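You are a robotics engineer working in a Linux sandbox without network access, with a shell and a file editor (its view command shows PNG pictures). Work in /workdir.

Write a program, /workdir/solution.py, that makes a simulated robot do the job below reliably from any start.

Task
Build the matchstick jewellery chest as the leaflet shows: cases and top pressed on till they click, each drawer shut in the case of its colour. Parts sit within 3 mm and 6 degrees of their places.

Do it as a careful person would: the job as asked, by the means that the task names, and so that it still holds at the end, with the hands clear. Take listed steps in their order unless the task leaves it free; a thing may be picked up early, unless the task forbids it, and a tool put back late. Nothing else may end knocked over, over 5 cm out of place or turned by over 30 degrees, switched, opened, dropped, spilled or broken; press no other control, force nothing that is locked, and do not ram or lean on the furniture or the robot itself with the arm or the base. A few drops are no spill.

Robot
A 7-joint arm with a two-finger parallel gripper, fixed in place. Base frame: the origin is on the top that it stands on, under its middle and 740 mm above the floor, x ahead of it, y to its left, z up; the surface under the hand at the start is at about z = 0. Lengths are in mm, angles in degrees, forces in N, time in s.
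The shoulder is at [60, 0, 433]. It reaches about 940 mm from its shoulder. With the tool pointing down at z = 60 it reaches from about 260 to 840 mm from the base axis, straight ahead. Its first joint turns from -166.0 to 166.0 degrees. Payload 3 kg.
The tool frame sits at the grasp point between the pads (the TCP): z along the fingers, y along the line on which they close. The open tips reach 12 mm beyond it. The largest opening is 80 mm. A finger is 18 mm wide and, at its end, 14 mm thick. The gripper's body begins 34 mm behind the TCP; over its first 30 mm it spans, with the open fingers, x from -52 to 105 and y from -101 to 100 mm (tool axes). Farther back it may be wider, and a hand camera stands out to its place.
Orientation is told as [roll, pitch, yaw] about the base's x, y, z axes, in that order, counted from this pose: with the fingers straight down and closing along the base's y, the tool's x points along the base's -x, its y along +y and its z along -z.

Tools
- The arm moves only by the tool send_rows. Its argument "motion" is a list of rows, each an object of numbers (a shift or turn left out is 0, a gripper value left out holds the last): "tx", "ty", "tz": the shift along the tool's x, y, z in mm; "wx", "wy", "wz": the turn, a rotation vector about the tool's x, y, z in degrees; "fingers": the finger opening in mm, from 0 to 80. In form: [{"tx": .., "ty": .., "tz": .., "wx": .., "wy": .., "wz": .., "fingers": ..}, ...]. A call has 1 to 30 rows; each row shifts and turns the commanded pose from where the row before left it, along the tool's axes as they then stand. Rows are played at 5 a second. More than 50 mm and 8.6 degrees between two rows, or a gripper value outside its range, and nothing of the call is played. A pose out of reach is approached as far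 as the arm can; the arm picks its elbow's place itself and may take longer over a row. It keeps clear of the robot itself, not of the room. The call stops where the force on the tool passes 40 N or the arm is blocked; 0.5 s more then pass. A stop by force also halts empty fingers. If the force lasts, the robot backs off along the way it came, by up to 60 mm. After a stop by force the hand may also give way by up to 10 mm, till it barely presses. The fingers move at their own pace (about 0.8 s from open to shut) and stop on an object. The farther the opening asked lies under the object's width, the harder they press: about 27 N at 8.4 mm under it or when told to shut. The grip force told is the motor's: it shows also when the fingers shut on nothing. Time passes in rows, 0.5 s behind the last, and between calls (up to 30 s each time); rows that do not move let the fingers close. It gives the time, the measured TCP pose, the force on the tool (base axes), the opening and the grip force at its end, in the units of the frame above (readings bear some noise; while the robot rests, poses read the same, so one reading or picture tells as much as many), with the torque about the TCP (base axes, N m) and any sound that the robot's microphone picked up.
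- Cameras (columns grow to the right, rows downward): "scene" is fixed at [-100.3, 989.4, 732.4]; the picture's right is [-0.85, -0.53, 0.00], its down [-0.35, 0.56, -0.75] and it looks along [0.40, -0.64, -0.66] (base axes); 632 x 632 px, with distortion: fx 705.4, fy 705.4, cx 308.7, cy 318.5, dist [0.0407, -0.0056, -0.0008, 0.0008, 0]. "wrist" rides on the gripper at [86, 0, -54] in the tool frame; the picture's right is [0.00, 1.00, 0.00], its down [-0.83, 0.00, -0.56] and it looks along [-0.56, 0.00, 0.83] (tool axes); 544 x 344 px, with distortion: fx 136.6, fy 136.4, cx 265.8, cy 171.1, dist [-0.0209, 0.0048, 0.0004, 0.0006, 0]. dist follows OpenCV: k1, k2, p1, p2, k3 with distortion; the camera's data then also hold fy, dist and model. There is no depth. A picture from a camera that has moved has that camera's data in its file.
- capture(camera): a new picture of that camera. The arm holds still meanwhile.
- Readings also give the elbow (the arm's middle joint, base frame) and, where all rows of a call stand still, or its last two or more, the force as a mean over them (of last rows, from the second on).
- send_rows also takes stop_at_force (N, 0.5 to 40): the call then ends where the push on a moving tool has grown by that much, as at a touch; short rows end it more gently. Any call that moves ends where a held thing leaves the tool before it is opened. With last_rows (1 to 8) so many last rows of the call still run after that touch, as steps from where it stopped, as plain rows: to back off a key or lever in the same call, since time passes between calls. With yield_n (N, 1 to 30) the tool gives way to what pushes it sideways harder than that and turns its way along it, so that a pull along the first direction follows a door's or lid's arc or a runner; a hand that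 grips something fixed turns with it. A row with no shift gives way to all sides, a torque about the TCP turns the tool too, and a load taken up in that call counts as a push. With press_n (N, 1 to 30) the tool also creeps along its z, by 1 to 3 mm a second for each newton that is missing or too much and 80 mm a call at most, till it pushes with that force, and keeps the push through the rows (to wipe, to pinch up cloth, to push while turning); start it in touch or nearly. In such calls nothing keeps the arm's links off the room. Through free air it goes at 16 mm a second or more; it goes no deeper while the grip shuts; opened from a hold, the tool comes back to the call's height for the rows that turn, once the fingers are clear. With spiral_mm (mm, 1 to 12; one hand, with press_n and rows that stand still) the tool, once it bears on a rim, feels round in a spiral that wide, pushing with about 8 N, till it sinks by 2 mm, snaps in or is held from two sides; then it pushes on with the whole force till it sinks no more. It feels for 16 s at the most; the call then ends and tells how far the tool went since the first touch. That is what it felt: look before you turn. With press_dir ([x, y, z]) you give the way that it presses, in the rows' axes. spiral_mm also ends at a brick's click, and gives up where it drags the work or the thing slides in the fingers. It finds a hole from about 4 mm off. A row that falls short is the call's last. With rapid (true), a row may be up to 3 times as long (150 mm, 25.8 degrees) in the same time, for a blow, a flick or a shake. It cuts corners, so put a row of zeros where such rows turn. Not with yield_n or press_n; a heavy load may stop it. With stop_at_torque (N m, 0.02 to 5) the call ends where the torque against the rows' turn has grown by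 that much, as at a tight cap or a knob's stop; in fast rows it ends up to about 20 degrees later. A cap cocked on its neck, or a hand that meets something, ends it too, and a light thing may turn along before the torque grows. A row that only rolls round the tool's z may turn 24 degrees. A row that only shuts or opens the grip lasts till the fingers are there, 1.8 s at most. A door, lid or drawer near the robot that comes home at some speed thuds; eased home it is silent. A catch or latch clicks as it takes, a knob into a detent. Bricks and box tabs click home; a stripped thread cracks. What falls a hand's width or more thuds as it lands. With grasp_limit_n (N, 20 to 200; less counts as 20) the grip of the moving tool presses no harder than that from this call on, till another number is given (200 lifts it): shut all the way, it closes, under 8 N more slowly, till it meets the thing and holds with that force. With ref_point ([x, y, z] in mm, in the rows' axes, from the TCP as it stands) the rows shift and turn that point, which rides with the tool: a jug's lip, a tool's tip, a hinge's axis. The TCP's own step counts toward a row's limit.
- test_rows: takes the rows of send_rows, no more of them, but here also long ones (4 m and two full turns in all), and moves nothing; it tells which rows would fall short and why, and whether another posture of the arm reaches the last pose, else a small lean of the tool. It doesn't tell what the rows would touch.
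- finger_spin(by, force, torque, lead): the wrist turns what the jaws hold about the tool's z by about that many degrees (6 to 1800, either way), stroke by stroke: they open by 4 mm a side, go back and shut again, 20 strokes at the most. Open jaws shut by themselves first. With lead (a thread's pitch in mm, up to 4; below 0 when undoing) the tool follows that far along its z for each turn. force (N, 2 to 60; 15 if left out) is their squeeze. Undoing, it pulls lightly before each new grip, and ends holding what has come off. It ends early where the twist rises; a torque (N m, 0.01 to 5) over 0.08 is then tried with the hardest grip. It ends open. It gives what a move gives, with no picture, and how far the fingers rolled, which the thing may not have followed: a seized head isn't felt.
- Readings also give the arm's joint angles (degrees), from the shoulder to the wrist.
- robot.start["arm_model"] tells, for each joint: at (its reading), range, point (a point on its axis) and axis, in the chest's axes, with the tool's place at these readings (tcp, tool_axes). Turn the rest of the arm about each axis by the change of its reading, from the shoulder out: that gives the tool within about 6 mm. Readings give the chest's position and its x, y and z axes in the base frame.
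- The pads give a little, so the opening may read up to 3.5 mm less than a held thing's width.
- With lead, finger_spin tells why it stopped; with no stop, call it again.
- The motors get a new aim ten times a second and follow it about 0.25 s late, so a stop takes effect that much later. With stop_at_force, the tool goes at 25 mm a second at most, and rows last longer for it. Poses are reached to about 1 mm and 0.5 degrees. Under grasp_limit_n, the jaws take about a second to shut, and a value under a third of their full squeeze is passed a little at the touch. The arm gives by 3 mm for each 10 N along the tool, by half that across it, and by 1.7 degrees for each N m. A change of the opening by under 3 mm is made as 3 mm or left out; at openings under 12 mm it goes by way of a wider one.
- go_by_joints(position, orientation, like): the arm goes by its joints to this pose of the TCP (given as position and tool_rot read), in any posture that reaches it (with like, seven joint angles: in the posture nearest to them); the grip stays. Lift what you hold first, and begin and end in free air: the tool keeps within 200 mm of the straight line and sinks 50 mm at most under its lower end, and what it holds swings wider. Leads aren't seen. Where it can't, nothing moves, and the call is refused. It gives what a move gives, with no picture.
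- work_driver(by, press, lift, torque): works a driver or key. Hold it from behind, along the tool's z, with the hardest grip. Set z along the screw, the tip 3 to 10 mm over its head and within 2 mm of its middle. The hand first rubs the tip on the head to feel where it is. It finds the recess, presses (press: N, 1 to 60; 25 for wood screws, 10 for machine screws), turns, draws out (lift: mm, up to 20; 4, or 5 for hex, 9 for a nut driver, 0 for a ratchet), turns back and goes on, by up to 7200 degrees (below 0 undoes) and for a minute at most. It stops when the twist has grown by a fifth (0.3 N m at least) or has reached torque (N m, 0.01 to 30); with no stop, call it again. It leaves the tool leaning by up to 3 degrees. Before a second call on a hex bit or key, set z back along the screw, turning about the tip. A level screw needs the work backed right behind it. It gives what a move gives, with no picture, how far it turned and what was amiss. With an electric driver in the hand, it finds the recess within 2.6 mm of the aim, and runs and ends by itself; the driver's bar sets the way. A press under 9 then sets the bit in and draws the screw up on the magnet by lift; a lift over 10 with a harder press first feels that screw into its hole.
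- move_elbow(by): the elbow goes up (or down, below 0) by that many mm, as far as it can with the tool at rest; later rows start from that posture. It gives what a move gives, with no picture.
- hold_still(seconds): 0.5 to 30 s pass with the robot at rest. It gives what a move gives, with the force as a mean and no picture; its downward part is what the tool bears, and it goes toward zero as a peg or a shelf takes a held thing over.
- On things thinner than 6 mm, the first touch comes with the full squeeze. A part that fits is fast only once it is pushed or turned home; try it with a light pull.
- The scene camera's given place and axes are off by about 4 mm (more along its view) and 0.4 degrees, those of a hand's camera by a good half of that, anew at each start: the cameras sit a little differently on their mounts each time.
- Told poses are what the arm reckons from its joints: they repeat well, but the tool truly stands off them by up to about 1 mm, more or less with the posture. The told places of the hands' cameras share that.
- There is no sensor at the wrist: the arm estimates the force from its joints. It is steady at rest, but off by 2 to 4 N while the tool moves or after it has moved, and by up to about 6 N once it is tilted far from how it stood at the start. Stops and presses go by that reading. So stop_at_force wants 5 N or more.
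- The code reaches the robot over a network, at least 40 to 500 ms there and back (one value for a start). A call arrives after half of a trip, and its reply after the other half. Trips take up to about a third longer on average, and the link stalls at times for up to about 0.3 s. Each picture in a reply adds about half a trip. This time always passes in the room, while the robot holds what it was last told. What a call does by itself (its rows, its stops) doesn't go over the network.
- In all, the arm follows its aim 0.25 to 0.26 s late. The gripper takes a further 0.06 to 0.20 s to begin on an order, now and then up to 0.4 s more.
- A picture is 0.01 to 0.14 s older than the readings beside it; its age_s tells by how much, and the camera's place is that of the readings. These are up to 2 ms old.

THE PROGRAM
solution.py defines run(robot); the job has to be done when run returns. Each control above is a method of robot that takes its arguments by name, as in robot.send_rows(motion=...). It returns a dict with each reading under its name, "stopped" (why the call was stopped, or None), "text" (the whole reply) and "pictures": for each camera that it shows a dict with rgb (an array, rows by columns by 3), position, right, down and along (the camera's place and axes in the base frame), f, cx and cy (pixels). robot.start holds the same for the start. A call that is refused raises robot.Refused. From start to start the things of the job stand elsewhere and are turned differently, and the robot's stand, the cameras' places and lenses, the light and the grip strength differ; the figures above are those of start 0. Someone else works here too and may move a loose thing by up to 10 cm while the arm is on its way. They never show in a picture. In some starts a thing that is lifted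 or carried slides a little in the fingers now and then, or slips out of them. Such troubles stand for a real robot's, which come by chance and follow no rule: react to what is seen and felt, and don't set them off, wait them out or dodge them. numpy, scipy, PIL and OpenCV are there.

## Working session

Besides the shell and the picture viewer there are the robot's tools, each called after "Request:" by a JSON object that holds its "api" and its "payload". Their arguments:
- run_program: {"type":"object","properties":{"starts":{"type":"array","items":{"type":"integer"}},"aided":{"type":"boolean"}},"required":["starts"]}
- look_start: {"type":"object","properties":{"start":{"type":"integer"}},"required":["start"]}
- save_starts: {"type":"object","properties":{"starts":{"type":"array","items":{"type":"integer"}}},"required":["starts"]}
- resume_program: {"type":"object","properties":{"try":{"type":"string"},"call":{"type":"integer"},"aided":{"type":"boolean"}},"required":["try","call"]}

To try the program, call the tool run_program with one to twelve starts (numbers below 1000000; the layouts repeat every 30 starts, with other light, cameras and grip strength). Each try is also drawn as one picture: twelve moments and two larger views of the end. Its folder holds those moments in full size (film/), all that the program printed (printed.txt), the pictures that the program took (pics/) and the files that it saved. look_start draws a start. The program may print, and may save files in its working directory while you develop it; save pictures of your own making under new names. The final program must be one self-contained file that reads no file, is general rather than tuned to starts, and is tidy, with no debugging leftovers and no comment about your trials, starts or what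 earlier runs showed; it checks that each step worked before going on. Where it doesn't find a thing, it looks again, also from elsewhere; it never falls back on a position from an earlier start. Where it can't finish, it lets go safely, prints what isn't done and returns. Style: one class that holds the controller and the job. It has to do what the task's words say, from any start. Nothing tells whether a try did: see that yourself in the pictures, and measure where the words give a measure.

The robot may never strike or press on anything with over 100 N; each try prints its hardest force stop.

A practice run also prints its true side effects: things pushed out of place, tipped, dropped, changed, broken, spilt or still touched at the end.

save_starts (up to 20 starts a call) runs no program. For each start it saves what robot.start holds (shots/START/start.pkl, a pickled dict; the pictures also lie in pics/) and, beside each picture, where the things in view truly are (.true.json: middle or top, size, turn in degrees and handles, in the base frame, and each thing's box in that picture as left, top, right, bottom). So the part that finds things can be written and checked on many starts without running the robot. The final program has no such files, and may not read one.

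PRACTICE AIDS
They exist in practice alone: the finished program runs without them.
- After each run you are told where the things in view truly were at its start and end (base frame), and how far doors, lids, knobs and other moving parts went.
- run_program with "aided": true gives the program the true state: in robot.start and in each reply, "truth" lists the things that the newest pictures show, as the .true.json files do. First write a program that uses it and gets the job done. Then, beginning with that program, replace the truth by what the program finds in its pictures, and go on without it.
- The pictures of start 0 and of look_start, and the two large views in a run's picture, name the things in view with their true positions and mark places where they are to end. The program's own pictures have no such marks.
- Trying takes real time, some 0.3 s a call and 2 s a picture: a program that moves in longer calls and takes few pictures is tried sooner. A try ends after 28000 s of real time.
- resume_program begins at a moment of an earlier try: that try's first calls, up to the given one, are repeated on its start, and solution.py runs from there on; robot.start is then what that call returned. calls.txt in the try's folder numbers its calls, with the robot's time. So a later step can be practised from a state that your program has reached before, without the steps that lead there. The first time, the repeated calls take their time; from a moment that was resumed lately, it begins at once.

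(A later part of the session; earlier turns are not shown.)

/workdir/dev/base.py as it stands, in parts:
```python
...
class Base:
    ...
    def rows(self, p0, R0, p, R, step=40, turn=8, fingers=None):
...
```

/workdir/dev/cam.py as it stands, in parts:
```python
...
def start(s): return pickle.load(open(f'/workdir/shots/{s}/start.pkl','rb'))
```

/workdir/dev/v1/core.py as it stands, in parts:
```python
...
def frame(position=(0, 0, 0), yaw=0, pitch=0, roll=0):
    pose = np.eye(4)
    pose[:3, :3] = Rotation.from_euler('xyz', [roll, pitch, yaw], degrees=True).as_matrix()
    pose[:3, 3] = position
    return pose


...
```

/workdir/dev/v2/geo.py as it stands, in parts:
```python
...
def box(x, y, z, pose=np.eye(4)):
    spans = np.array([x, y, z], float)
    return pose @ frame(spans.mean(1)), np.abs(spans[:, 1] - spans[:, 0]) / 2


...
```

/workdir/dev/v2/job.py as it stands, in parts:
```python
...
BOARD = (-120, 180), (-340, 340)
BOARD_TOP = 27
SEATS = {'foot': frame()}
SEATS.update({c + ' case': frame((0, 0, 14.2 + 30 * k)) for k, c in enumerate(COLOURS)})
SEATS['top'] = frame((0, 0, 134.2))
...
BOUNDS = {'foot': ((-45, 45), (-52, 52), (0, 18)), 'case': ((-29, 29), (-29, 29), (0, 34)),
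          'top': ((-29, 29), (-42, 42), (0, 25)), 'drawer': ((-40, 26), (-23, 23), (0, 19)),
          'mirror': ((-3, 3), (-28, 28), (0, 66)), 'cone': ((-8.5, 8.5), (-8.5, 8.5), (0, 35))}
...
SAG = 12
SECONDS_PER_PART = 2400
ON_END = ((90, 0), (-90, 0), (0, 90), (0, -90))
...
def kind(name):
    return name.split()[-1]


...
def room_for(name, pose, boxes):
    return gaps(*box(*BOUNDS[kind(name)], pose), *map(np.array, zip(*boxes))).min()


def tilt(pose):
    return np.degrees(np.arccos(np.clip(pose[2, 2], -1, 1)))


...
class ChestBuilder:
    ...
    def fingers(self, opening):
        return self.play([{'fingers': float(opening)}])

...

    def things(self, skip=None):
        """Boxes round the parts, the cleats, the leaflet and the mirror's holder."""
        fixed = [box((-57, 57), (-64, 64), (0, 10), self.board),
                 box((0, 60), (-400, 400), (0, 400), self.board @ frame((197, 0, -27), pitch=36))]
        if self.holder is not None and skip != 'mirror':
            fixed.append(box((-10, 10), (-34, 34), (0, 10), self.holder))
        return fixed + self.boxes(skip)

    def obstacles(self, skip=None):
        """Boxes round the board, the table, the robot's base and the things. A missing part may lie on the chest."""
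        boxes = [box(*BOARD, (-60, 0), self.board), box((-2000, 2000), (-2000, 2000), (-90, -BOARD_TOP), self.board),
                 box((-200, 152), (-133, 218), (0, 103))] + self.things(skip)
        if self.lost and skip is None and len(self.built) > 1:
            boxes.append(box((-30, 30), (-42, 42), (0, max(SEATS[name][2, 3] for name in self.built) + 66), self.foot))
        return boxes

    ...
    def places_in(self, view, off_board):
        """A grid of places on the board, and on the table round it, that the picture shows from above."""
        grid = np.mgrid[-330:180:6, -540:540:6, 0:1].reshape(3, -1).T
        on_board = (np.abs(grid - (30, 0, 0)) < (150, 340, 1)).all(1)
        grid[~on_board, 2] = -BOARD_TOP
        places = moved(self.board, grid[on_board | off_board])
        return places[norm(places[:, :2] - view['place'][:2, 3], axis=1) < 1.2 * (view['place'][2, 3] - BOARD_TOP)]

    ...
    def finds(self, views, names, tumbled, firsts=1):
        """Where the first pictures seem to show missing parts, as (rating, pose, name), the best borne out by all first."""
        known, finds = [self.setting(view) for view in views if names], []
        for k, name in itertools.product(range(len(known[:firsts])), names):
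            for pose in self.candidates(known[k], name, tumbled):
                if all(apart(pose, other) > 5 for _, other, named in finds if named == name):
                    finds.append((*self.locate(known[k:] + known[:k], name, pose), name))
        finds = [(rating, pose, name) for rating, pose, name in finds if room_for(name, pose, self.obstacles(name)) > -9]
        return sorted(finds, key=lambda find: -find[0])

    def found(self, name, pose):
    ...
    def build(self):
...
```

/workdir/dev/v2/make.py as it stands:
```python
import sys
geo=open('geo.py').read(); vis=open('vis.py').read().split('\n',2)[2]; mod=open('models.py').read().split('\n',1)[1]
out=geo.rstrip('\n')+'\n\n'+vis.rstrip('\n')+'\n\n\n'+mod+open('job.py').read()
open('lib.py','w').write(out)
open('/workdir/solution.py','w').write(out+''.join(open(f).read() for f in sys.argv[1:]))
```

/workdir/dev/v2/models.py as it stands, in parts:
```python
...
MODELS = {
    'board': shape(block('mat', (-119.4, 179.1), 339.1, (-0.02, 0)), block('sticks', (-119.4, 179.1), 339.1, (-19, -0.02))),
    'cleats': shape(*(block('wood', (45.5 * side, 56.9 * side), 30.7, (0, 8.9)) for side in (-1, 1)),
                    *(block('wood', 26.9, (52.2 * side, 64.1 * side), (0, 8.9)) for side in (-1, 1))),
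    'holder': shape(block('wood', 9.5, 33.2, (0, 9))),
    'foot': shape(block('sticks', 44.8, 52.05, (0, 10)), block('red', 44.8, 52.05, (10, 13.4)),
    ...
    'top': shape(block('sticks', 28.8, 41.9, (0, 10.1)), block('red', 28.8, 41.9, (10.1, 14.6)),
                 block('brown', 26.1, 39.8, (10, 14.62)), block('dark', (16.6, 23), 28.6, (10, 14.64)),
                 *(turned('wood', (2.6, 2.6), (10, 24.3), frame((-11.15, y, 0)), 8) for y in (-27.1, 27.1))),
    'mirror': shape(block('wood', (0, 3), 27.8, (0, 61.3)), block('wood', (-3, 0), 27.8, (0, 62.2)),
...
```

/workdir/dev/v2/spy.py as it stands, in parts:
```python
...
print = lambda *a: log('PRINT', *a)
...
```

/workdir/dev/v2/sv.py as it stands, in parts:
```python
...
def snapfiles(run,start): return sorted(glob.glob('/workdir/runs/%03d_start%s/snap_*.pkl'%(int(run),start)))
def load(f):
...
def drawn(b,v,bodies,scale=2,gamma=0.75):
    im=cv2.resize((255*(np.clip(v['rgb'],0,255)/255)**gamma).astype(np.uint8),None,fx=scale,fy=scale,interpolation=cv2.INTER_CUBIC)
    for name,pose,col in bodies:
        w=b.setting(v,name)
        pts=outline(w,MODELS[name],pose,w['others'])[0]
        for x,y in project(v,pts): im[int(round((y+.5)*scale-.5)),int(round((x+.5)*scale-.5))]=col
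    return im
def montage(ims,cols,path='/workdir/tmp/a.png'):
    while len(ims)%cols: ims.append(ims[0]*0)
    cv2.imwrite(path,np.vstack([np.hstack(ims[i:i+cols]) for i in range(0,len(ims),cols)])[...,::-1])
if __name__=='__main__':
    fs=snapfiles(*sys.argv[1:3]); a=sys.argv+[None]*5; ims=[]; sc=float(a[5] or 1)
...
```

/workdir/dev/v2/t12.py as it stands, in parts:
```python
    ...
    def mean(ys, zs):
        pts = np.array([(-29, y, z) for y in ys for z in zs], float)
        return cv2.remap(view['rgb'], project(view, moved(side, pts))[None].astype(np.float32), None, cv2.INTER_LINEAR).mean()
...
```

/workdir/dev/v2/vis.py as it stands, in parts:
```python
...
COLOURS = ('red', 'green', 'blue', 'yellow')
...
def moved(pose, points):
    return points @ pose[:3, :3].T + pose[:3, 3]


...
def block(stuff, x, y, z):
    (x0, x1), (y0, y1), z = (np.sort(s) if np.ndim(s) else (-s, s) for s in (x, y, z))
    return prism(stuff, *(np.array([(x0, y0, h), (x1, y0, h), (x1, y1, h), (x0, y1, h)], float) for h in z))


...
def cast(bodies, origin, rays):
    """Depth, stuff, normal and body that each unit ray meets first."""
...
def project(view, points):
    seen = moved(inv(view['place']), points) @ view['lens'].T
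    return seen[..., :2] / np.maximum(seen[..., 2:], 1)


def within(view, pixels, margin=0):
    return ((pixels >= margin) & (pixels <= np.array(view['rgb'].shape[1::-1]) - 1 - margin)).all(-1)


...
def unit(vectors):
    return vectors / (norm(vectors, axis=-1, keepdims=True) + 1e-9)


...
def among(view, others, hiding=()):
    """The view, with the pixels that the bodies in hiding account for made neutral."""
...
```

```bash
cd /workdir/dev/v2; python - <<'E'
def sub(f,a,b):
    s=open(f).read(); assert s.count(a)==1,(f,a,s.count(a)); open(f,'w').write(s.replace(a,b))
sub('job.py',"BOARD_TOP = 27\n","BOARD_TOP = 27\nLEAFLET_NEAR, LEAFLET_FAR = 197, 222\n")
sub('job.py',"def things(self, skip=None):","def things(self, skip=None, leaflet=LEAFLET_NEAR):")
sub('job.py',"frame((197, 0, -27), pitch=36)","frame((leaflet, 0, -BOARD_TOP), pitch=36)")
sub('job.py',"def obstacles(self, skip=None):","def obstacles(self, skip=None, leaflet=LEAFLET_NEAR):")
sub('job.py',"(0, 103))] + self.things(skip)","(0, 103))] + self.things(skip, leaflet)")
sub('job.py',"""        finds = [(rating, pose, name) for rating, pose, name in finds if room_for(name, pose, self.obstacles(name)) > -9]
""","""        finds = [(rating, pose, name) for rating, pose, name in finds
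                 if room_for(name, pose, self.obstacles(name, LEAFLET_FAR)) > -9]
""")
sub('job.py',"np.mgrid[-330:180:6, -540:540:6, 0:1]","np.mgrid[-330:205:6, -540:540:6, 0:1]")
E
cat > exp5.py <<'E'

for c in COLOURS: del SEATS[c + ' drawer']
class Dropping(Logged):
    chance = {'case': 0, 'top': 0.6, 'mirror': 1, 'cone': 0.35}; dropping = False
    def things(self, skip=None, leaflet=LEAFLET_NEAR):
        return super().things(skip, leaflet) + [box((-95, 80), (-275, -115), (0, 20), self.board)]
    def setting(self, view, *names):
        v = super().setting(view, *names)
        extra = [(MODELS[c + ' drawer'], self.board @ frame((u + 6, w, 0))) for c, (u, w) in zip(COLOURS, ((41, -245), (-59, -145), (-59, -245), (41, -145)))]
        return among(view, v['others'] + extra, [o for o in v['others'] if o[0] is not MODELS['board']] + extra)
    def bring(self, name, offset):
        self.done = getattr(self, 'done', [])
        self.dice = getattr(self, 'dice', None) or np.random.default_rng(int(self.robot.start['pictures']['scene']['f'] * 1000))
        self.dropping = name not in self.done and self.dice.random() < self.chance[kind(name)]
        self.done.append(name)
        try: return super().bring(name, offset)
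        finally: self.dropping = False
    def play(self, rows, **options):
        if not self.dropping: return super().play(rows, **options)
        self.dropping = False; name = self.held
        k = int(self.dice.uniform(0.05, 0.9) * (len(rows) - 2)); k0 = max(k - 8, 1); super().play(rows[:k0])
        rest = [dict(r) for r in rows[k0:k + 2]] + [{}]; rest[max(0, len(rest) - 4)]['fingers'] = float(min(80, self.opening + 14))
        self.held = None; super().play(rest); self.fingers(0); self.held = name
        log('DROP', name, '%d/%d' % (k, len(rows)), vec(inv(self.board) @ self.pose @ self.in_hand)[:3], '#%d' % self.robot.n)
        self.aim = self.pose
        raise RuntimeError('dropped')
def run(robot):
    try: Dropping(Spy(robot)).build(); log('END cpu %.0f' % time.process_time())
    except Exception: log(traceback.format_exc())
E
sed -i 's/^SECONDS_PER_PART = 2400/SECONDS_PER_PART = 1800/' job.py; cat ../lg.sh; grep -n "parts\[1:-3\]" job.py
```

```text
#!/bin/bash
for d in /workdir/runs/$1_${2:-*}; do echo == $(basename $d); grep -v -E "^  (held|chest|fed|pushed True)|^ hover.* err|^take|^PLACED.*(err|BAD)|^  FOUND [0-9] |^  FOUND 1[0-4] .*cone.* err|^mount|test would|^PRINT Trouble: dropped|^  pushed False \[[-0-9. ]* -?[012]\.[0-9]? *\] " $d/log.txt | cut -c1-150 | head -${3:-30}; done
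599:        for names in (parts[1:-3], parts[-3:-2], parts[-2:]):
```

```bash
cd /workdir/dev/v2; python - <<'E'
s=open('exp5.py').read()
s=s.replace("for c in COLOURS: del SEATS[c + ' drawer']\n","").replace("'case': 0, ","'case': 0, 'drawer': 0, ")
a=s.index("    def things("); b=s.index("    def bring(")
open('exp5.py','w').write(s[:a]+s[b:])
E
python make.py spy.py exp5.py; python -c "
import sys; sys.path.insert(0,'/workdir/tmp'); import ast; ast.parse(open('/workdir/solution.py').read()); print('ok')"
```

```text
ok
```

Request:
{"api": "run_program", "payload": {"starts": [1021,1026,1028,242,249,255], "aided": true}}

```text
start 1021: the program ran to its end; ended at 4136 s after 1909 calls; force stops 0; side effects: none; picture: runs/041_start1021/film.png
truly, at the start (base frame, mm): red little drawer middle [359.0, -34.0, 36.0], turned -135.0 degrees; green little drawer middle [360.0, 107.0, 36.0], turned -135.0 degrees; blue little drawer middle [289.0, 36.0, 36.0], turned -135.0 degrees; yellow little drawer middle [430.0, 36.0, 36.0], turned -135.0 degrees; little mirror middle [604.0, 68.0, 60.0], turned -135.0 degrees; ring cone middle [424.0, -106.0, 45.0], turned -135.0 degrees; ring cone middle [385.0, -145.0, 45.0], turned -135.0 degrees; red drawer case middle [666.0, 401.0, 44.0], turned -135.0 degrees; green drawer case middle [673.0, 225.0, 44.0], turned -135.0 degrees; blue drawer case middle [581.0, 317.0, 44.0], turned -135.0 degrees; yellow drawer case middle [758.0, 310.0, 44.0], turned -135.0 degrees; chest top middle [488.0, -43.0, 40.0], turned -135.0 degrees; chest foot middle [503.0, 168.0, 36.0], turned -135.0 degrees; drawer work board middle [525.0, 147.0, 19.0], turned -135.0 degrees; jewellery chest leaflet middle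 [747.0, -15.0, 133.0], turned -137.0 degrees
truly, at the end (base frame, mm): red little drawer middle [498.0, 174.0, 58.0], turned -136.0 degrees; green little drawer middle [498.0, 174.0, 88.0], turned -135.0 degrees; blue little drawer middle [497.0, 173.0, 118.0], turned -135.0 degrees; yellow little drawer middle [498.0, 174.0, 148.0], turned -135.0 degrees; little mirror middle [567.0, 94.0, 30.0], turned -139.0 degrees; ring cone middle [424.0, -106.0, 45.0], turned -135.0 degrees; ring cone middle [385.0, -145.0, 45.0], turned -135.0 degrees; red drawer case middle [504.0, 168.0, 58.0], turned -136.0 degrees; green drawer case middle [504.0, 168.0, 88.0], turned -135.0 degrees; blue drawer case middle [504.0, 168.0, 118.0], turned -135.0 degrees; yellow drawer case middle [504.0, 168.0, 148.0], turned -135.0 degrees; chest top middle [504.0, 168.0, 174.0], turned -135.0 degrees; drawer work board middle [525.0, 147.0, 19.0], turned -135.0 degrees; jewellery chest leaflet middle [756.0, -25.0, 133.0], turned -135.0 degrees; chest foot middle [504.0, 168.0, 36.0], turned -135.0 degrees

start 1026: the program ran to its end; ended at 2013 s after 1049 calls; force stops 0; side effects: none; picture: runs/041_start1026/film.png
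truly, at the start (base frame, mm): red little drawer middle [328.0, 180.0, 36.0], turned -90.0 degrees; green little drawer middle [228.0, 280.0, 36.0], turned -90.0 degrees; blue little drawer middle [228.0, 180.0, 36.0], turned -90.0 degrees; yellow little drawer middle [328.0, 280.0, 36.0], turned -90.0 degrees; little mirror middle [429.0, 425.0, 60.0], turned -90.0 degrees; ring cone middle [425.0, 175.0, 45.0], turned -90.0 degrees; ring cone middle [425.0, 120.0, 45.0], turned -90.0 degrees; red drawer case middle [237.0, 705.0, 44.0], turned -90.0 degrees; green drawer case middle [367.0, 585.0, 44.0], turned -90.0 degrees; blue drawer case middle [237.0, 585.0, 44.0], turned -90.0 degrees; yellow drawer case middle [367.0, 705.0, 44.0], turned -90.0 degrees; chest top middle [425.0, 265.0, 40.0], turned -90.0 degrees; chest foot middle [287.0, 425.0, 36.0], turned -90.0 degrees; drawer work board middle [317.0, 425.0, 19.0], turned -90.0 degrees
truly, at the end (base frame, mm): red little drawer middle [279.0, 425.0, 58.0], turned -90.0 degrees; green little drawer middle [279.0, 425.0, 88.0], turned -90.0 degrees; blue little drawer middle [279.0, 425.0, 118.0], turned -90.0 degrees; yellow little drawer middle [279.0, 425.0, 148.0], turned -90.0 degrees; little mirror middle [307.0, 425.0, 202.0], turned -90.0 degrees; ring cone middle [276.0, 399.0, 194.0], turned -23.0 degrees; ring cone middle [276.0, 452.0, 194.0], turned 164.0 degrees; red drawer case middle [287.0, 425.0, 58.0], turned -90.0 degrees; green drawer case middle [287.0, 425.0, 88.0], turned -90.0 degrees; blue drawer case middle [287.0, 425.0, 118.0], turned -90.0 degrees; yellow drawer case middle [287.0, 425.0, 148.0], turned -90.0 degrees; chest top middle [287.0, 425.0, 174.0], turned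 -90.0 degrees; chest foot middle [287.0, 425.0, 36.0], turned -90.0 degrees; drawer work board middle [317.0, 425.0, 19.0], turned -90.0 degrees; jewellery chest leaflet middle [594.0, 424.0, 133.0], turned -90.0 degrees

start 1028: the program ran to its end; ended at 3507 s after 1685 calls; force stops 0; side effects: none; picture: runs/041_start1028/film.png
truly, at the start (base frame, mm): red little drawer middle [328.0, 180.0, 36.0], turned -90.0 degrees; green little drawer middle [228.0, 280.0, 36.0], turned -90.0 degrees; blue little drawer middle [228.0, 180.0, 36.0], turned -90.0 degrees; yellow little drawer middle [328.0, 280.0, 36.0], turned -90.0 degrees; little mirror middle [429.0, 425.0, 60.0], turned -90.0 degrees; ring cone middle [425.0, 175.0, 45.0], turned -90.0 degrees; ring cone middle [425.0, 120.0, 45.0], turned -90.0 degrees; red drawer case middle [237.0, 705.0, 44.0], turned -90.0 degrees; green drawer case middle [367.0, 585.0, 44.0], turned -90.0 degrees; blue drawer case middle [237.0, 585.0, 44.0], turned -90.0 degrees; yellow drawer case middle [367.0, 705.0, 44.0], turned -90.0 degrees; chest top middle [425.0, 265.0, 40.0], turned -90.0 degrees; chest foot middle [287.0, 425.0, 36.0], turned -90.0 degrees; drawer work board middle [317.0, 425.0, 19.0], turned -90.0 degrees; jewellery chest leaflet middle [589.0, 432.0, 133.0], turned -90.0 degrees
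truly, at the end (base frame, mm): red little drawer middle [278.0, 425.0, 58.0], turned -90.0 degrees; green little drawer middle [278.0, 425.0, 88.0], turned -90.0 degrees; blue little drawer middle [278.0, 425.0, 118.0], turned -90.0 degrees; yellow little drawer middle [278.0, 425.0, 148.0], turned -90.0 degrees; little mirror middle [306.0, 425.0, 202.0], turned -89.0 degrees; ring cone middle [276.0, 452.0, 194.0], turned 27.0 degrees; ring cone middle [275.0, 398.0, 194.0], turned -104.0 degrees; red drawer case middle [287.0, 425.0, 58.0], turned -90.0 degrees; green drawer case middle [287.0, 425.0, 88.0], turned -90.0 degrees; blue drawer case middle [287.0, 425.0, 118.0], turned -90.0 degrees; yellow drawer case middle [287.0, 425.0, 148.0], turned -90.0 degrees; chest top middle [287.0, 425.0, 174.0], turned -90.0 degrees; chest foot middle [287.0, 425.0, 36.0], turned -90.0 degrees; drawer work board middle [317.0, 425.0, 19.0], turned -90.0 degrees; jewellery chest leaflet middle [589.0, 432.0, 133.0], turned -90.0 degrees

start 242: the program ran to its end; ended at 1227 s after 654 calls; force stops 0; side effects: none; picture: runs/041_start242/film.png
truly, at the start (base frame, mm): red little drawer middle [328.0, 230.0, 36.0], turned -90.0 degrees; green little drawer middle [228.0, 330.0, 36.0], turned -90.0 degrees; blue little drawer middle [228.0, 230.0, 36.0], turned -90.0 degrees; yellow little drawer middle [328.0, 330.0, 36.0], turned -90.0 degrees; little mirror middle [429.0, 475.0, 60.0], turned -90.0 degrees; ring cone middle [425.0, 225.0, 45.0], turned -90.0 degrees; ring cone middle [425.0, 170.0, 45.0], turned -90.0 degrees; red drawer case middle [237.0, 755.0, 44.0], turned -90.0 degrees; green drawer case middle [367.0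, 635.0, 44.0], turned -90.0 degrees; blue drawer case middle [237.0, 635.0, 44.0], turned -90.0 degrees; yellow drawer case middle [367.0, 755.0, 44.0], turned -90.0 degrees; chest top middle [425.0, 315.0, 40.0], turned -90.0 degrees; chest foot middle [287.0, 475.0, 36.0], turned -90.0 degrees; drawer work board middle [317.0, 475.0, 19.0], turned -90.0 degrees
truly, at the end (base frame, mm): red little drawer middle [279.0, 475.0, 58.0], turned -90.0 degrees; green little drawer middle [279.0, 475.0, 88.0], turned -90.0 degrees; blue little drawer middle [279.0, 476.0, 118.0], turned -90.0 degrees; yellow little drawer middle [279.0, 474.0, 148.0], turned -90.0 degrees; little mirror middle [306.0, 475.0, 202.0], turned -90.0 degrees; ring cone middle [276.0, 448.0, 194.0], turned -6.0 degrees; ring cone middle [276.0, 502.0, 194.0], turned 111.0 degrees; red drawer case middle [287.0, 475.0, 58.0], turned -90.0 degrees; green drawer case middle [287.0, 475.0, 88.0], turned -90.0 degrees; blue drawer case middle [287.0, 475.0, 118.0], turned -90.0 degrees; yellow drawer case middle [287.0, 475.0, 148.0], turned -90.0 degrees; chest top middle [287.0, 475.0, 174.0], turned -90.0 degrees; chest foot middle [287.0, 475.0, 36.0], turned -90.0 degrees; drawer work board middle [317.0, 475.0, 19.0], turned -90.0 degrees; jewellery chest leaflet middle [587.0, 475.0, 133.0], turned -90.0 degrees

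start 249: the program ran to its end; ended at 2068 s after 893 calls; force stops 0; side effects: none; picture: runs/041_start249/film.png
truly, at the start (base frame, mm): red little drawer middle [230.0, -228.0, 36.0], turned 180.0 degrees; green little drawer middle [330.0, -128.0, 36.0], turned 180.0 degrees; blue little drawer middle [230.0, -128.0, 36.0], turned 180.0 degrees; yellow little drawer middle [330.0, -228.0, 36.0], turned 180.0 degrees; little mirror middle [475.0, -329.0, 60.0], turned 180.0 degrees; ring cone middle [225.0, -325.0, 45.0], turned 180.0 degrees; ring cone middle [170.0, -325.0, 45.0], turned 180.0 degrees; red drawer case middle [755.0, -137.0, 44.0], turned 180.0 degrees; green drawer case middle [635.0, -267.0, 44.0], turned 180.0 degrees; blue drawer case middle [635.0, -137.0, 44.0], turned 180.0 degrees; yellow drawer case middle [755.0, -267.0, 44.0], turned 180.0 degrees; chest top middle [315.0, -325.0, 40.0], turned 180.0 degrees; chest foot middle [475.0, -187.0, 36.0], turned 180.0 degrees; drawer work board middle [475.0, -217.0, 19.0], turned 180.0 degrees
truly, at the end (base frame, mm): red little drawer middle [230.0, -228.0, 36.0], turned 180.0 degrees; green little drawer middle [330.0, -128.0, 36.0], turned 180.0 degrees; blue little drawer middle [230.0, -128.0, 36.0], turned 180.0 degrees; yellow little drawer middle [330.0, -228.0, 36.0], turned 180.0 degrees; little mirror middle [475.0, -329.0, 60.0], turned 180.0 degrees; ring cone middle [225.0, -325.0, 45.0], turned -180.0 degrees; ring cone middle [170.0, -325.0, 45.0], turned -180.0 degrees; red drawer case middle [475.0, -187.0, 58.0], turned -180.0 degrees; green drawer case middle [475.0, -187.0, 88.0], turned 180.0 degrees; blue drawer case middle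 [475.0, -187.0, 118.0], turned 180.0 degrees; yellow drawer case middle [475.0, -187.0, 148.0], turned 180.0 degrees; chest top middle [601.0, -238.0, 37.0], turned -162.0 degrees; chest foot middle [475.0, -187.0, 36.0], turned -180.0 degrees; drawer work board middle [475.0, -217.0, 19.0], turned 180.0 degrees; jewellery chest leaflet middle [515.0, -497.0, 133.0], turned -180.0 degrees

start 255: the program ran to its end; ended at 2111 s after 832 calls; force stops 0; side effects: none; picture: runs/041_start255/film.png
truly, at the start (base frame, mm): red little drawer middle [328.0, 130.0, 36.0], turned -90.0 degrees; green little drawer middle [228.0, 230.0, 36.0], turned -90.0 degrees; blue little drawer middle [228.0, 130.0, 36.0], turned -90.0 degrees; yellow little drawer middle [328.0, 230.0, 36.0], turned -90.0 degrees; little mirror middle [429.0, 375.0, 60.0], turned -90.0 degrees; ring cone middle [425.0, 125.0, 45.0], turned -90.0 degrees; ring cone middle [425.0, 70.0, 45.0], turned -90.0 degrees; red drawer case middle [237.0, 655.0, 44.0], turned -90.0 degrees; green drawer case middle [367.0, 535.0, 44.0], turned -90.0 degrees; blue drawer case middle [237.0, 535.0, 44.0], turned -90.0 degrees; yellow drawer case middle [367.0, 655.0, 44.0], turned -90.0 degrees; chest top middle [425.0, 215.0, 40.0], turned -90.0 degrees; chest foot middle [287.0, 375.0, 36.0], turned -90.0 degrees; drawer work board middle [317.0, 375.0, 19.0], turned -90.0 degrees; jewellery chest leaflet middle [582.0, 403.0, 133.0], turned -90.0 degrees
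truly, at the end (base frame, mm): red little drawer middle [328.0, 130.0, 36.0], turned -90.0 degrees; green little drawer middle [228.0, 230.0, 36.0], turned -90.0 degrees; blue little drawer middle [228.0, 130.0, 36.0], turned -90.0 degrees; yellow little drawer middle [328.0, 230.0, 36.0], turned -90.0 degrees; little mirror middle [429.0, 376.0, 60.0], turned -90.0 degrees; ring cone middle [425.0, 125.0, 45.0], turned -90.0 degrees; ring cone middle [425.0, 70.0, 45.0], turned -90.0 degrees; red drawer case middle [287.0, 375.0, 58.0], turned -90.0 degrees; green drawer case middle [287.0, 375.0, 88.0], turned -90.0 degrees; blue drawer case middle [287.0, 375.0, 118.0], turned -90.0 degrees; yellow drawer case middle [287.0, 375.0, 148.0], turned -90.0 degrees; chest top middle [392.0, 352.0, 37.0], turned -85.0 degrees; chest foot middle [287.0, 375.0, 36.0], turned -90.0 degrees; drawer work board middle [317.0, 375.0, 19.0], turned -90.0 degrees
```

```bash
cd /workdir/dev/v2; ../lg.sh 041 "" 34 | grep -v "^take stock"
```

```text
== 041_start1021
 hover 7 red case 0.33/0.07 False
  #194 308s send_rows [502.6, 164.1, 207.6] [0.4, -2.8, 0.2] 71.1 ['heard: thud']
DROP top 12/17 [  1.9  -3.5 163.9] #195
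  travel True 4.1s [-136.7   15.1  107.6] [  24.   26.    1.  143.  -73.   -5. -127.]
  FOUND 46 top [119.2 -58.7  24. ] err [ 0.8 -0.7  2.1] a0 t168/165 0.94
  looked 20 106s True [([117.0, -60.0, 10.0], 165)]
PUSH top [119.2 -58.7  24. ] #287
  pushed to [109.  -30.4  67.1] [179.8  -0.2   0.   82.1]
  GONE 57 mirror err [0.8 0.3 0.1] a0 t0/0
  FOUND 106 top [124.  -79.4  22.7] err [ 0.7 -0.6  0.8] a-0 t167/165 0.97
  looked 60 422s True [([123.0, -82.0, 10.0], 165)]
  FOUND 107 mirror [141.7   0.4   1. ] err [ 0.2 -0.   1.3] a-0 t0/0 0.99
PUSH top [124.7 -78.4  23. ] #561
  pushed to [107.2 -53.3  68.1] [180.   -0.    0.   83.7]
  FOUND 118 top [132.5 -98.9  22.3] err [-0.3 -0.6  0.5] a0 t166/165 1.12
  looked 11 52s True [([133.0, -101.0, 10.0], 165)]
  #634 1501s send_rows [577.2, 309.9, 134.9] [-0.5, -2.2, -1.4] 29.4 ['stopped in row 29: the held thing left the tool; the commanded pose is now the 
PRINT Trouble: the top slipped out of the fingers.
  FOUND 139 top [-33.1 153.7  41.7] err [ 0.2 -0.3  0.1] a179 t90/90 1.09
  looked 20 90s True [([-46.0, 154.0, 42.0], 90)]
  SLID 171 [-0.8 -0.  -0.5 -7.7] 20.1/0.45 25.8/0.54 25.8/0.54 37.4/0.60 37.5/0.61 37.4/0.60 err [-0.9  0.3  0.6] a0 t8/8
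  #1021 2238s send_rows [527.8, 142.2, 254.1] [0.9, -1.7, -1.1] 70.0 ['heard: thud']
DROP mirror 6/11 [ 35.8  -1.  184.7] #1022
  FOUND 227 mirror [201.8 128.7  32.9] BAD [ 99.4 112.    8.3] a-147 t132/90 0.91
  looked 50 172s True [([97.0, -7.0, 3.0], 90)]
PUSH mirror [201.8 128.7  32.9] #1246
  #1252 2737s send_rows [679.6, 49.7, 64.7] [0.4, -0.7, 1.8] 0.0 ['the forearm leant on something, up to 35 N', 'stopped in row 10: the arm was blocke
PRINT Trouble: the arm was stopped on its way.
  #1254 2740s send_rows [679.8, 50.0, 65.0] [0.4, -0.6, 1.5] 12.9 ['the forearm leant on something, up to 7 N']
  #1255 2742s send_rows [679.0, 50.2, 99.1] [0.3, -1.3, -0.6] 12.9 ['the forearm leant on something, up to 7 N']
  looked 57 184s False [([97.0, -7.0, 3.0], 90)]
PRINT Trouble: the mirror is not in sight.
  looked 67 231s False [([97.0, -7.0, 3.0], 90)]
PRINT Trouble: the mirror is not in sight.
== 041_start1026
DROP top 10/17 [ 26.7 -10.1 169. ] #179
  FOUND 49 top [ 80.4 -48.7   5.7] err [-0.7 -0.1  0.6] a-0 t10/10 1.03
  looked 26 168s True [([83.0, -49.0, 17.0], 10)]
  travel True 5.0s [-68.1 150.   39.7] [ 67.  46.   7. 111. -12.  23. -97.]
  #583 1170s send_rows [337.3, 448.1, 239.7] [-2.8, 1.6, 0.9] 69.9 ['heard: thud']
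DROP mirror 6/14 [ 50.4  22.7 170.6] #584
  FOUND 103 mirror [61.2 23.5  1.3] err [0.2 0.1 0.8] a0 t0/0 1.20
  looked 17 78s True [([61.0, 23.0, 33.0], 0)]
  SLID 106 [ 4.8 -0.  -3.5  3.2] 11.7/0.74 12.0/0.76 11.5/0.74 10.2/0.69 6.5/0.51 14.0/0.43 16.3/0.43 20.0/0.49 BAD [ 5.7  0.1 -1.9] a0 t3/2
  pushed False [0.5 0.9 6.7] 9N
  pushed False [1.  0.8 6.6] 10N
  pushed False [1.6 0.2 6.6] 9N
  pushed False [-0.5  0.8  6.4] 9N
  pushed False [1.1 1.1 6.5] 12N
  pushed False [ 0.8 -0.1  6.6] 7N
  pushed False [3.1 0.3 6.4] 10N
  pushed False [-0.9  0.8  6.5] 12N
  pushed False [1.2 1.  6.4] 10N
  pushed False [-0.6 -0.2  6.5] 9N
  pushed False [ 1.7 -0.1  6.6] 12N
  pushed False [-0.3  1.3  6.6] 7N
PRINT Trouble: the mirror does not find its seat.
  SLID 119 [-5.3  0.  -1.  -0.3] 15.1/0.43 15.5/0.42 15.0/0.44 14.2/0.42 13.6/0.42 15.3/0.44 15.6/0.42 19.3/0.60 16.9/0.56 12.5/0.41 12.5/0.78 12.1/0.
  FOUND 124 mirror [-65.6 148.9   0.5] err [ 0.3 -0.5  0. ] a0 t0/0 1.21
  looked 5 19s True [([-66.0, 149.0, 33.0], 0)]
  SLID 128 [ 1.   0.3 -1.9  3. ] 15.3/0.43 16.5/0.46 16.3/0.46 4.0/0.24 2.2/0.22 19.8/0.52 19.6/0.52 20.0/0.53 BAD [ 0.4  0.3 -1.6] a-1 t3/0
  #894 1734s send_rows [265.3, 431.9, 226.2] [-2.2, -0.1, -0.6] 30.0 ['heard: thud']
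DROP left cone 20/25 [-19.8   7.  182.1] #895
  FOUND 137 left cone [-58.  -41.3  10.8] err [ 0.1 -0.7  0.3] a0 t103/104 1.25
  looked 5 14s True [([138.0, -250.0, 18.0], 0), ([-75.0, -44.0, 6.0], 104)]
PUSH left cone [-58.  -41.3  10.8] #919
  #925 1807s send_rows [213.1, 353.1, 41.5] [-0.2, -0.1, -0.4] 0.0 ["stopped in row 15: the force on the tool changed by as much as was asked; the com
PRINT Trouble: the arm was stopped on its way.
  FOUND 142 left cone [ -67.6 -108.8   10.9] err [-0.1  0.3  0.2] a0 t104/104 1.33
== 041_start1028
  #170 277s send_rows [286.9, 426.2, 204.3] [0.8, 0.5, 0.4] 71.4 ['heard: thud']
DROP top 13/17 [ -0.1  -0.  161.6] #171
  GONE 49 mirror err [ 0.1  1.9 -0.6] a0 t0/0
  FOUND 56 mirror [141.4  -1.3   0.4] err [-0.4  0.2 -0.2] a0 t0/0 1.21
  looked 34 274s False [([89.0, -2.0, 11.0], 165)]
PRINT Trouble: the top is not in sight.
  FOUND 80 top [85.9  1.1 25.8] BAD [0.3 3.5 3.1] a1 t165/165 0.95
  looked 22 97s True [([89.0, -2.0, 11.0], 165)]
PUSH top [85.9  1.1 25.8] #417
  pushed to [89.  67.  79.8] [180.2  -0.2   0.1  78.1]
  looked 26 116s False [([86.0, 137.0, 11.0], 165)]
PRINT Trouble: the top is not in sight.
  FOUND 132 top [ 83.1 137.4  22.6] err [-0.2  0.7 -0.1] a1 t166/165 0.94
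  looked 26 151s True [([86.0, 137.0, 11.0], 165)]
  travel True 4.4s [ -55.  -144.9   39.9] [ 63.  31. -12. 158. -39. -10. -90.]
  travel True 5.1s [-68.  150.   39.7] [  70.   46.    4.  111.   -8.   23. -100.]
DROP mirror 0/11 [113.5  -1.   84. ] #993
  FOUND 186 mirror [119.6  -1.    3.5] err [ 0.1  0.5 -0.1] a-0 t81/82 1.12
  looked 13 59s True [([87.0, -1.0, 9.0], 82)]
  travel False 15.6s [ 26.6  -0.9 232.4] [  41.   41.   11.  121.    7.   27. -136.]
PRINT Trouble: no way to the seat of the mirror.
  FOUND 193 mirror [119.6  -1.3   3.7] err [ 0.1  1.1 -0.1] a0 t82/82 1.17
  looked 5 20s True [([87.0, -2.0, 9.0], 82)]
PUSH mirror [119.6  -1.3   3.7] #1106
  pushed to [ 87.2 -84.8  70. ] [-0.1 40.   0.  82.3]
  FOUND 202 mirror [ 121.9 -140.7    3.4] err [-0.5  1.2 -0.2] a1 t90/90 1.32
  looked 9 32s True [([89.0, -142.0, 4.0], 90)]
  GONE 203 left cone err [ 0.5  1.4 -1.1] a0 t0/0
  GONE 203 right cone err [ 0.5  0.9 -1.1] a0 t0/0
  SLID 204 [-8.9  0.  -4.1 24.4] 13.1/0.39 14.2/0.41 14.2/0.41 7.9/0.31 0.3/0.16 17.8/0.62 23.6/0.63 19.2/0.51 15.4/0.79 7.2/0.30 17.1/0.84 BAD [-13.1
  SLID 206 [  3.1   0.1   9.5 -24.6] 10.7/0.48 10.8/0.48 10.9/0.50 8.5/0.44 15.6/0.49 11.5/0.63 13.7/0.39 18.6/0.49 err [-0.8  1.   0.6] a0 t25/24
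  SLID 208 [ 2.2 -0.   7.1  5.8] 15.7/0.46 15.8/0.47 15.7/0.47 7.3/0.31 0.2/0.15 16.5/0.48 20.2/0.49 20.9/0.49 BAD [ 0.4  0.5 10.2] a0 t6/0
  pushed False [  1.4   0.9 -13.4] 8N
  pushed False [  1.4   0.9 -13.4] 8N
== 041_start242
  SLID 21 [ 0.5 -0.5  1.1  0.9] 34.6/0.56 35.5/0.57 7.4/0.24 3.9/0.20 36.7/0.64 36.8/0.64 36.8/0.64 err [-0.2 -1.4  0.2] a-1 t3/3
DROP top 4/17 [ 99.8 -76.2 132.5] #184
  FOUND 30 top [110.3 -98.6   0.3] err [-0.5  0.8  0.6] a0 t0/0 1.15
  looked 5 31s True [([111.0, -99.0, 12.0], 0)]
  #479 927s send_rows [322.4, 476.9, 253.0] [0.9, -2.3, -2.2] 70.0 ['heard: thud, thud']
DROP mirror 8/13 [ 36.1   2.3 182.6] #480
  FOUND 70 mirror [122.8 113.5   2.9] err [-0.6 -0.4  0.7] a-0 t90/90 1.31
  looked 5 17s True [([90.0, 116.0, 2.0], 90)]
  pushed False [-0.6  0.4  7. ] 8N
PRINT The chest is built.
END cpu 255
== 041_start249
  #170 257s send_rows [473.2, -201.3, 212.2] [-0.5, -1.5, 0.2] 71.4 ['heard: thud']
DROP top 12/17 [ 14.6  -1.5 169.1] #171
  FOUND 47 top [78.7 -6.6 26.6] err [-1.   0.3 -0.6] a180 t173/174 1.00
  looked 24 136s True [([78.0, -7.0, 15.0], 174)]
PUSH top [78.7 -6.6 26.6] #278
  pushed to [76.8 58.5 72.5] [180.  -19.8   0.2  80.1]
  GONE 57 blue drawer err [-0.9 -0.1 -0. ] a-0 t0/0
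  FOUND 68 blue drawer [ -53.  -244.9    0.5] err [-1.2 -0.1  0.2] a-0 t0/0 1.41
  looked 30 220s False [([51.0, 126.0, 11.0], 165)]
PRINT Trouble: the top is not in sight.
  looked 28 119s False [([51.0, 126.0, 11.0], 165)]
PRINT Trouble: the top is not in sight.
  looked 24 135s False [([51.0, 126.0, 11.0], 165)]
PRINT Trouble: the top is not in sight.
  looked 28 155s False [([51.0, 126.0, 11.0], 165)]
PRINT Trouble: the top is not in sight.
  looked 27 143s False [([51.0, 126.0, 11.0], 165)]
PRINT Stopped, as the search for the top takes too long. Not done: top, red drawer, green drawer, blue drawer, yellow drawer, mirror, left cone, right
END cpu 969
== 041_start255
  #168 251s send_rows [301.5, 370.4, 209.4] [0.3, -1.0, 0.6] 71.3 ['heard: thud']
DROP top 12/17 [ 14.7  -4.2 166.4] #169
  GONE 33 mirror err [-0.  -0.8  0.1] a0 t0/0
  FOUND 37 mirror [142.1   4.4  -0. ] err [-0.1  3.1  0.1] a-0 t0/0 1.14
  looked 21 174s False [([105.0, -23.0, 10.0], 165)]
PRINT Trouble: the top is not in sight.
  GONE 50 mirror err [-0.1  3.1  0.1] a-0 t0/0
  FOUND 54 mirror [141.9   0.6   0.6] err [-0.2 -0.6  0.6] a0 t0/0 1.14
  GONE 61 mirror err [-0.2 -0.6  0.6] a0 t0/0
  looked 56 453s False [([105.0, -23.0, 10.0], 165)]
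PRINT Trouble: the top is not in sight.
  FOUND 109 mirror [142.    0.6   0.5] err [-0.2 -0.6  0.6] a-0 t0/0 1.16
  GONE 110 mirror err [-0.2 -0.6  0.6] a-0 t0/0
  looked 71 606s False [([105.0, -23.0, 10.0], 165)]
PRINT Stopped, as the search for the top takes too long. Not done: top, red drawer, green drawer, blue drawer, yellow drawer, mirror, left cone, right
END cpu 1286
```

```bash
cd /workdir/dev/v2; cat > t35.py <<'E'
from sv import *
np.set_printoptions(suppress=True,precision=1,linewidth=200)
def best_view(run,st,name,ks,n=1):
    fs=snapfiles(run,st); out=[]
    for k in ks:
        s=pickle.load(open(fs[k],'rb')); ts=[t for t in s['truth'] if t['name']==name]
        if not ts: continue
        b,v,s=load(fs[k]); c=np.array(ts[0]['centre']); px=project(v,c)
        if within(v,px,30) and px[1]<230 and cast(b.setting(v,'top' if 'top' in name else 'mirror')['others'],v['place'][:3,3],unit(c-v['place'][:3,3])[None])[0][0]>norm(c-v['place'][:3,3])-8: out.append((norm(c-v['place'][:3,3]),k,b,v,px))
    return sorted(out,key=lambda o:o[0])[:n]
if __name__=='__main__':
    ims=[]
    for st,name,ks in ((249,'chest top',range(56,85)),(255,'chest top',range(25,45)),(1028,'chest top',range(104,133)),(1021,'little mirror',range(178,228))):
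        for d,k,b,v,px in best_view(41,st,name,ks,7)[::3]:
            im=np.pad(drawn(b,v,[],3),((200,200),(200,200),(0,0))); x,y=(px*3+200).astype(int); im=im[y-130:y+130,x-160:x+160].copy(); cv2.putText(im,'%d/%d'%(st,k),(4,14),0,.5,(255,255,0),1); ims.append(im)
    montage(ims,4)
E
export OMP_NUM_THREADS=1; python t35.py
```

```text
(no output)
```

View /workdir/tmp/a.png

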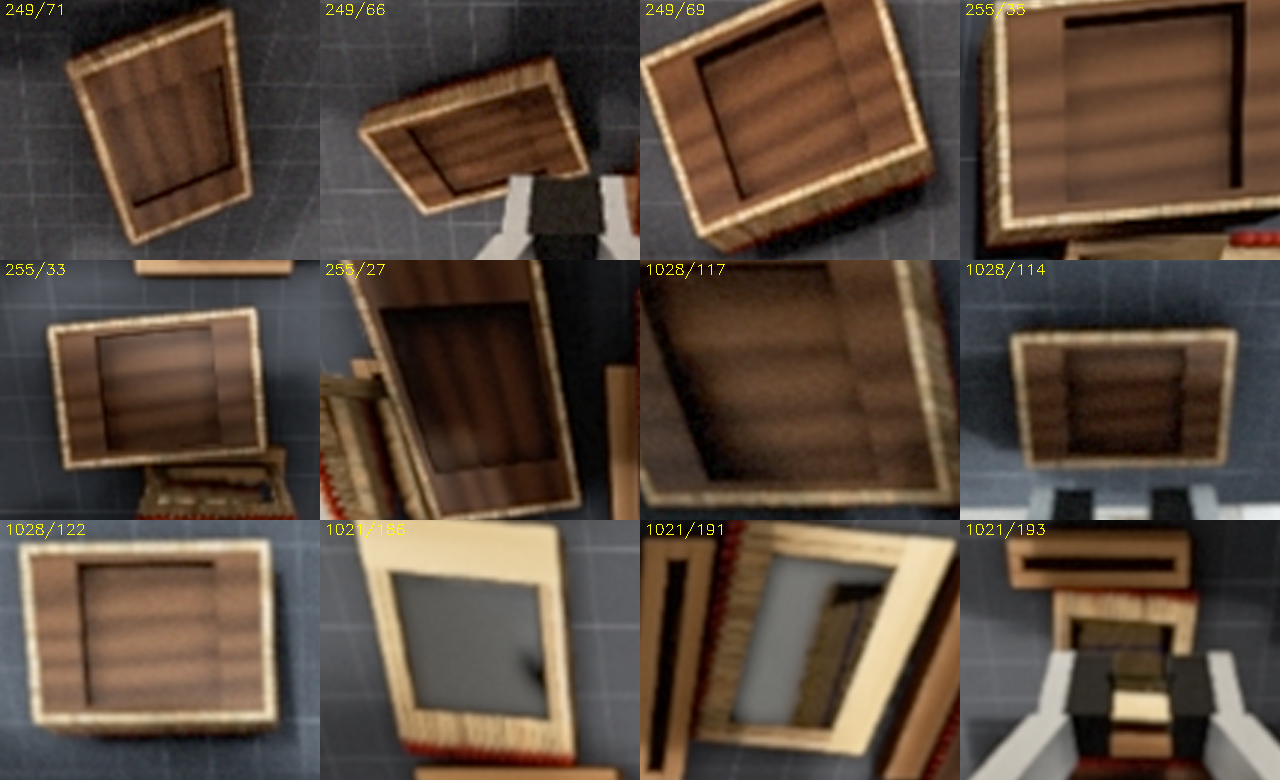

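```bash
cd /workdir/dev/v2; cp models.py models_040.py; python - <<'E'
def sub(f,a,b):
    s=open(f).read(); assert s.count(a)==1,(f,a,s.count(a)); open(f,'w').write(s.replace(a,b))
sub('models.py',"""                 block('brown', 26.1, 39.8, (10, 14.62)), block('dark', (16.6, 23), 28.6, (10, 14.64)),
""","""                 block('brown', 26.1, 39.4, (-0.04, 14.62)), block('dark', (16.6, 23), 28.6, (10, 14.64)),
                 block('pale', 28.78, 41.88, (-0.02, 0)),
""")
E
python make.py
cat > t36.py <<'E'
"""ratings of true and false finds in the search pictures: t36.py RUN START name k0 k1"""
from sv import *
from multiprocessing import Pool
np.set_printoptions(suppress=True,precision=0,linewidth=200)
TRUE = {'top': 'chest top', 'mirror': 'little mirror', 'left cone': 'ring cone', 'right cone': 'ring cone'}
for c in COLOURS: TRUE[c + ' case'] = c + ' drawer case'; TRUE[c + ' drawer'] = c + ' little drawer'
run,st,name=sys.argv[1:4]; fs=snapfiles(run,st)
def one(k):
    b,v,s=load(fs[k]); ts=[t for t in s['truth'] if t['name']==TRUE[name]]
    if name not in b.lost: return ''
    out=[]
    for r,p,n in b.finds([v],[name],True):
        c=moved(p,np.array(BOUNDS[kind(name)]).mean(1)); ok=any(norm(c-t['centre'])<7 and abs(tilt(p)-t['tilt'])<10 for t in ts)
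        if len(out)<2 or ok and not any('*' in o for o in out): out.append('%s%.2f %s t%.0f'%('*'*ok,r,moved(inv(b.board),c),tilt(p)))
    return '%d cam%s '%(k,moved(inv(b.board),v['place'][:3,3]))+' | '.join(out)
for o in Pool(2).map(one,eval(sys.argv[4])):
    if o: print(o)
E
export OMP_NUM_THREADS=1; python t36.py 41 1021 mirror "range(177,198)"; python t36.py 41 249 top "(56,57,66,69,71)"; python t36.py 41 255 top "(24,25,26,27,33,35)"
```

```text
178 cam[ 36.  -1. 250.] 1.38 [134.  -1.  31.] t143 | 1.23 [66. -8. 32.] t159
179 cam[ 24.   6. 261.] 1.25 [129.   5.  35.] t109 | 1.15 [125.   0.  28.] t90
180 cam[ 124. -112.  161.] 0.90 [ 68. -33.  45.] t153 | 0.88 [139.  -6.  28.] t90
181 cam[243. -12. 161.] 1.12 [145.  -0.  27.] t126 | 1.11 [ 192. -197.   23.] t86
182 cam[143. 106. 161.] 1.05 [124.  -9.   3.] t90 | 0.91 [75. -1. 40.] t107
183 cam[278.  97. 148.] 1.08 [193. 253.  -0.] t86 | 1.00 [202. 221.  28.] t107
184 cam[263. 251. 148.] 1.08 [201. 115.  31.] t108 | 1.05 [198. 101.  26.] t97
185 cam[108. 237. 149.] 0.79 [119.  51.  21.] t129 | 0.78 [134.  47.  43.] t42
186 cam[123.  82. 150.] 1.03 [123.  -7.  13.] t107 | 0.94 [125.  -8.   3.] t90
187 cam[108. 211. 149.] 0.82 [82. 26. 28.] t90 | 0.75 [80. 29. 28.] t90
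188 cam[265. 196. 150.] 1.05 [203. 115.  28.] t111 | 1.03 [192. 274.   2.] t93
189 cam[-47.  -1. 266.] 1.44 [130.  -2.  28.] t135 | 1.38 [132.  -3.  25.] t133
190 cam[  61. -112.  166.] 0.91 [122. -23.  28.] t90 | 0.88 [ 21. -56. 150.] t60
191 cam[172.  -5. 167.] *1.14 [97. -8.  3.] t90 | *1.14 [97. -8.  3.] t90
192 cam[ 65. 109. 167.] 0.88 [135. -10.   3.] t90 | 0.78 [69.  6. 28.] t87
193 cam[207. -17. 149.] 1.17 [186.   4.  14.] t121 | 1.15 [187. 157.   8.] t103
194 cam[105. 102. 149.] 0.86 [75. -4. 28.] t90 | 0.81 [133. -10.   3.] t90
195 cam[-13.   1. 250.] 1.25 [132.   7.  27.] t135 | 1.22 [129.  10.  32.] t131
196 cam[  88. -118.  149.] 0.97 [76. -8. 31.] t71 | 0.93 [102. -42.  29.] t116
197 cam[  22. -103.  164.] 0.91 [114. -18.  28.] t90 | 0.87 [154.   3.   3.] t90
56 cam[-30.  38. 216.] *1.52 [ 50. 125.  12.] t164 | 1.12 [ 43. -64.  47.] t106
57 cam[ 12. -70. 231.] *1.38 [ 50. 125.  11.] t166 | 0.93 [-20.  50.  59.] t94
66 cam[145.  88. 177.] *1.21 [ 53. 125.  16.] t165 | 0.95 [ 66. 124.  37.] t138
69 cam[121. 200. 192.] *1.63 [ 51. 126.  11.] t166 | 1.06 [ 58. 110.  13.] t165
71 cam[ 80.  42. 160.] *1.47 [ 51. 126.  10.] t166 | *1.47 [ 51. 125.  12.] t166
24 cam[ 13.  -4. 189.] 1.45 [-72. -25.  32.] t144 | 1.45 [-70. -28.  33.] t150 | *1.24 [104. -22.  12.] t174
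25 cam[-182.  -28.  161.] 0.72 [-63.  -5.  50.] t71 | 0.69 [-64.  -6.  51.] t70
26 cam[ -68. -134.  261.] 1.02 [ 82. -30.  38.] t150 | 0.96 [ 87. -17.  19.] t170
27 cam[ 37. -18. 202.] 1.46 [-82.  24.  38.] t140 | 1.41 [-74.  23.  32.] t157
33 cam[ 71.   2. 189.] *1.55 [105. -22.  12.] t167 | *1.54 [105. -22.  12.] t166
35 cam[ 151. -109.  157.] *1.38 [106. -23.  11.] t166 | *1.38 [106. -23.  11.] t166
```

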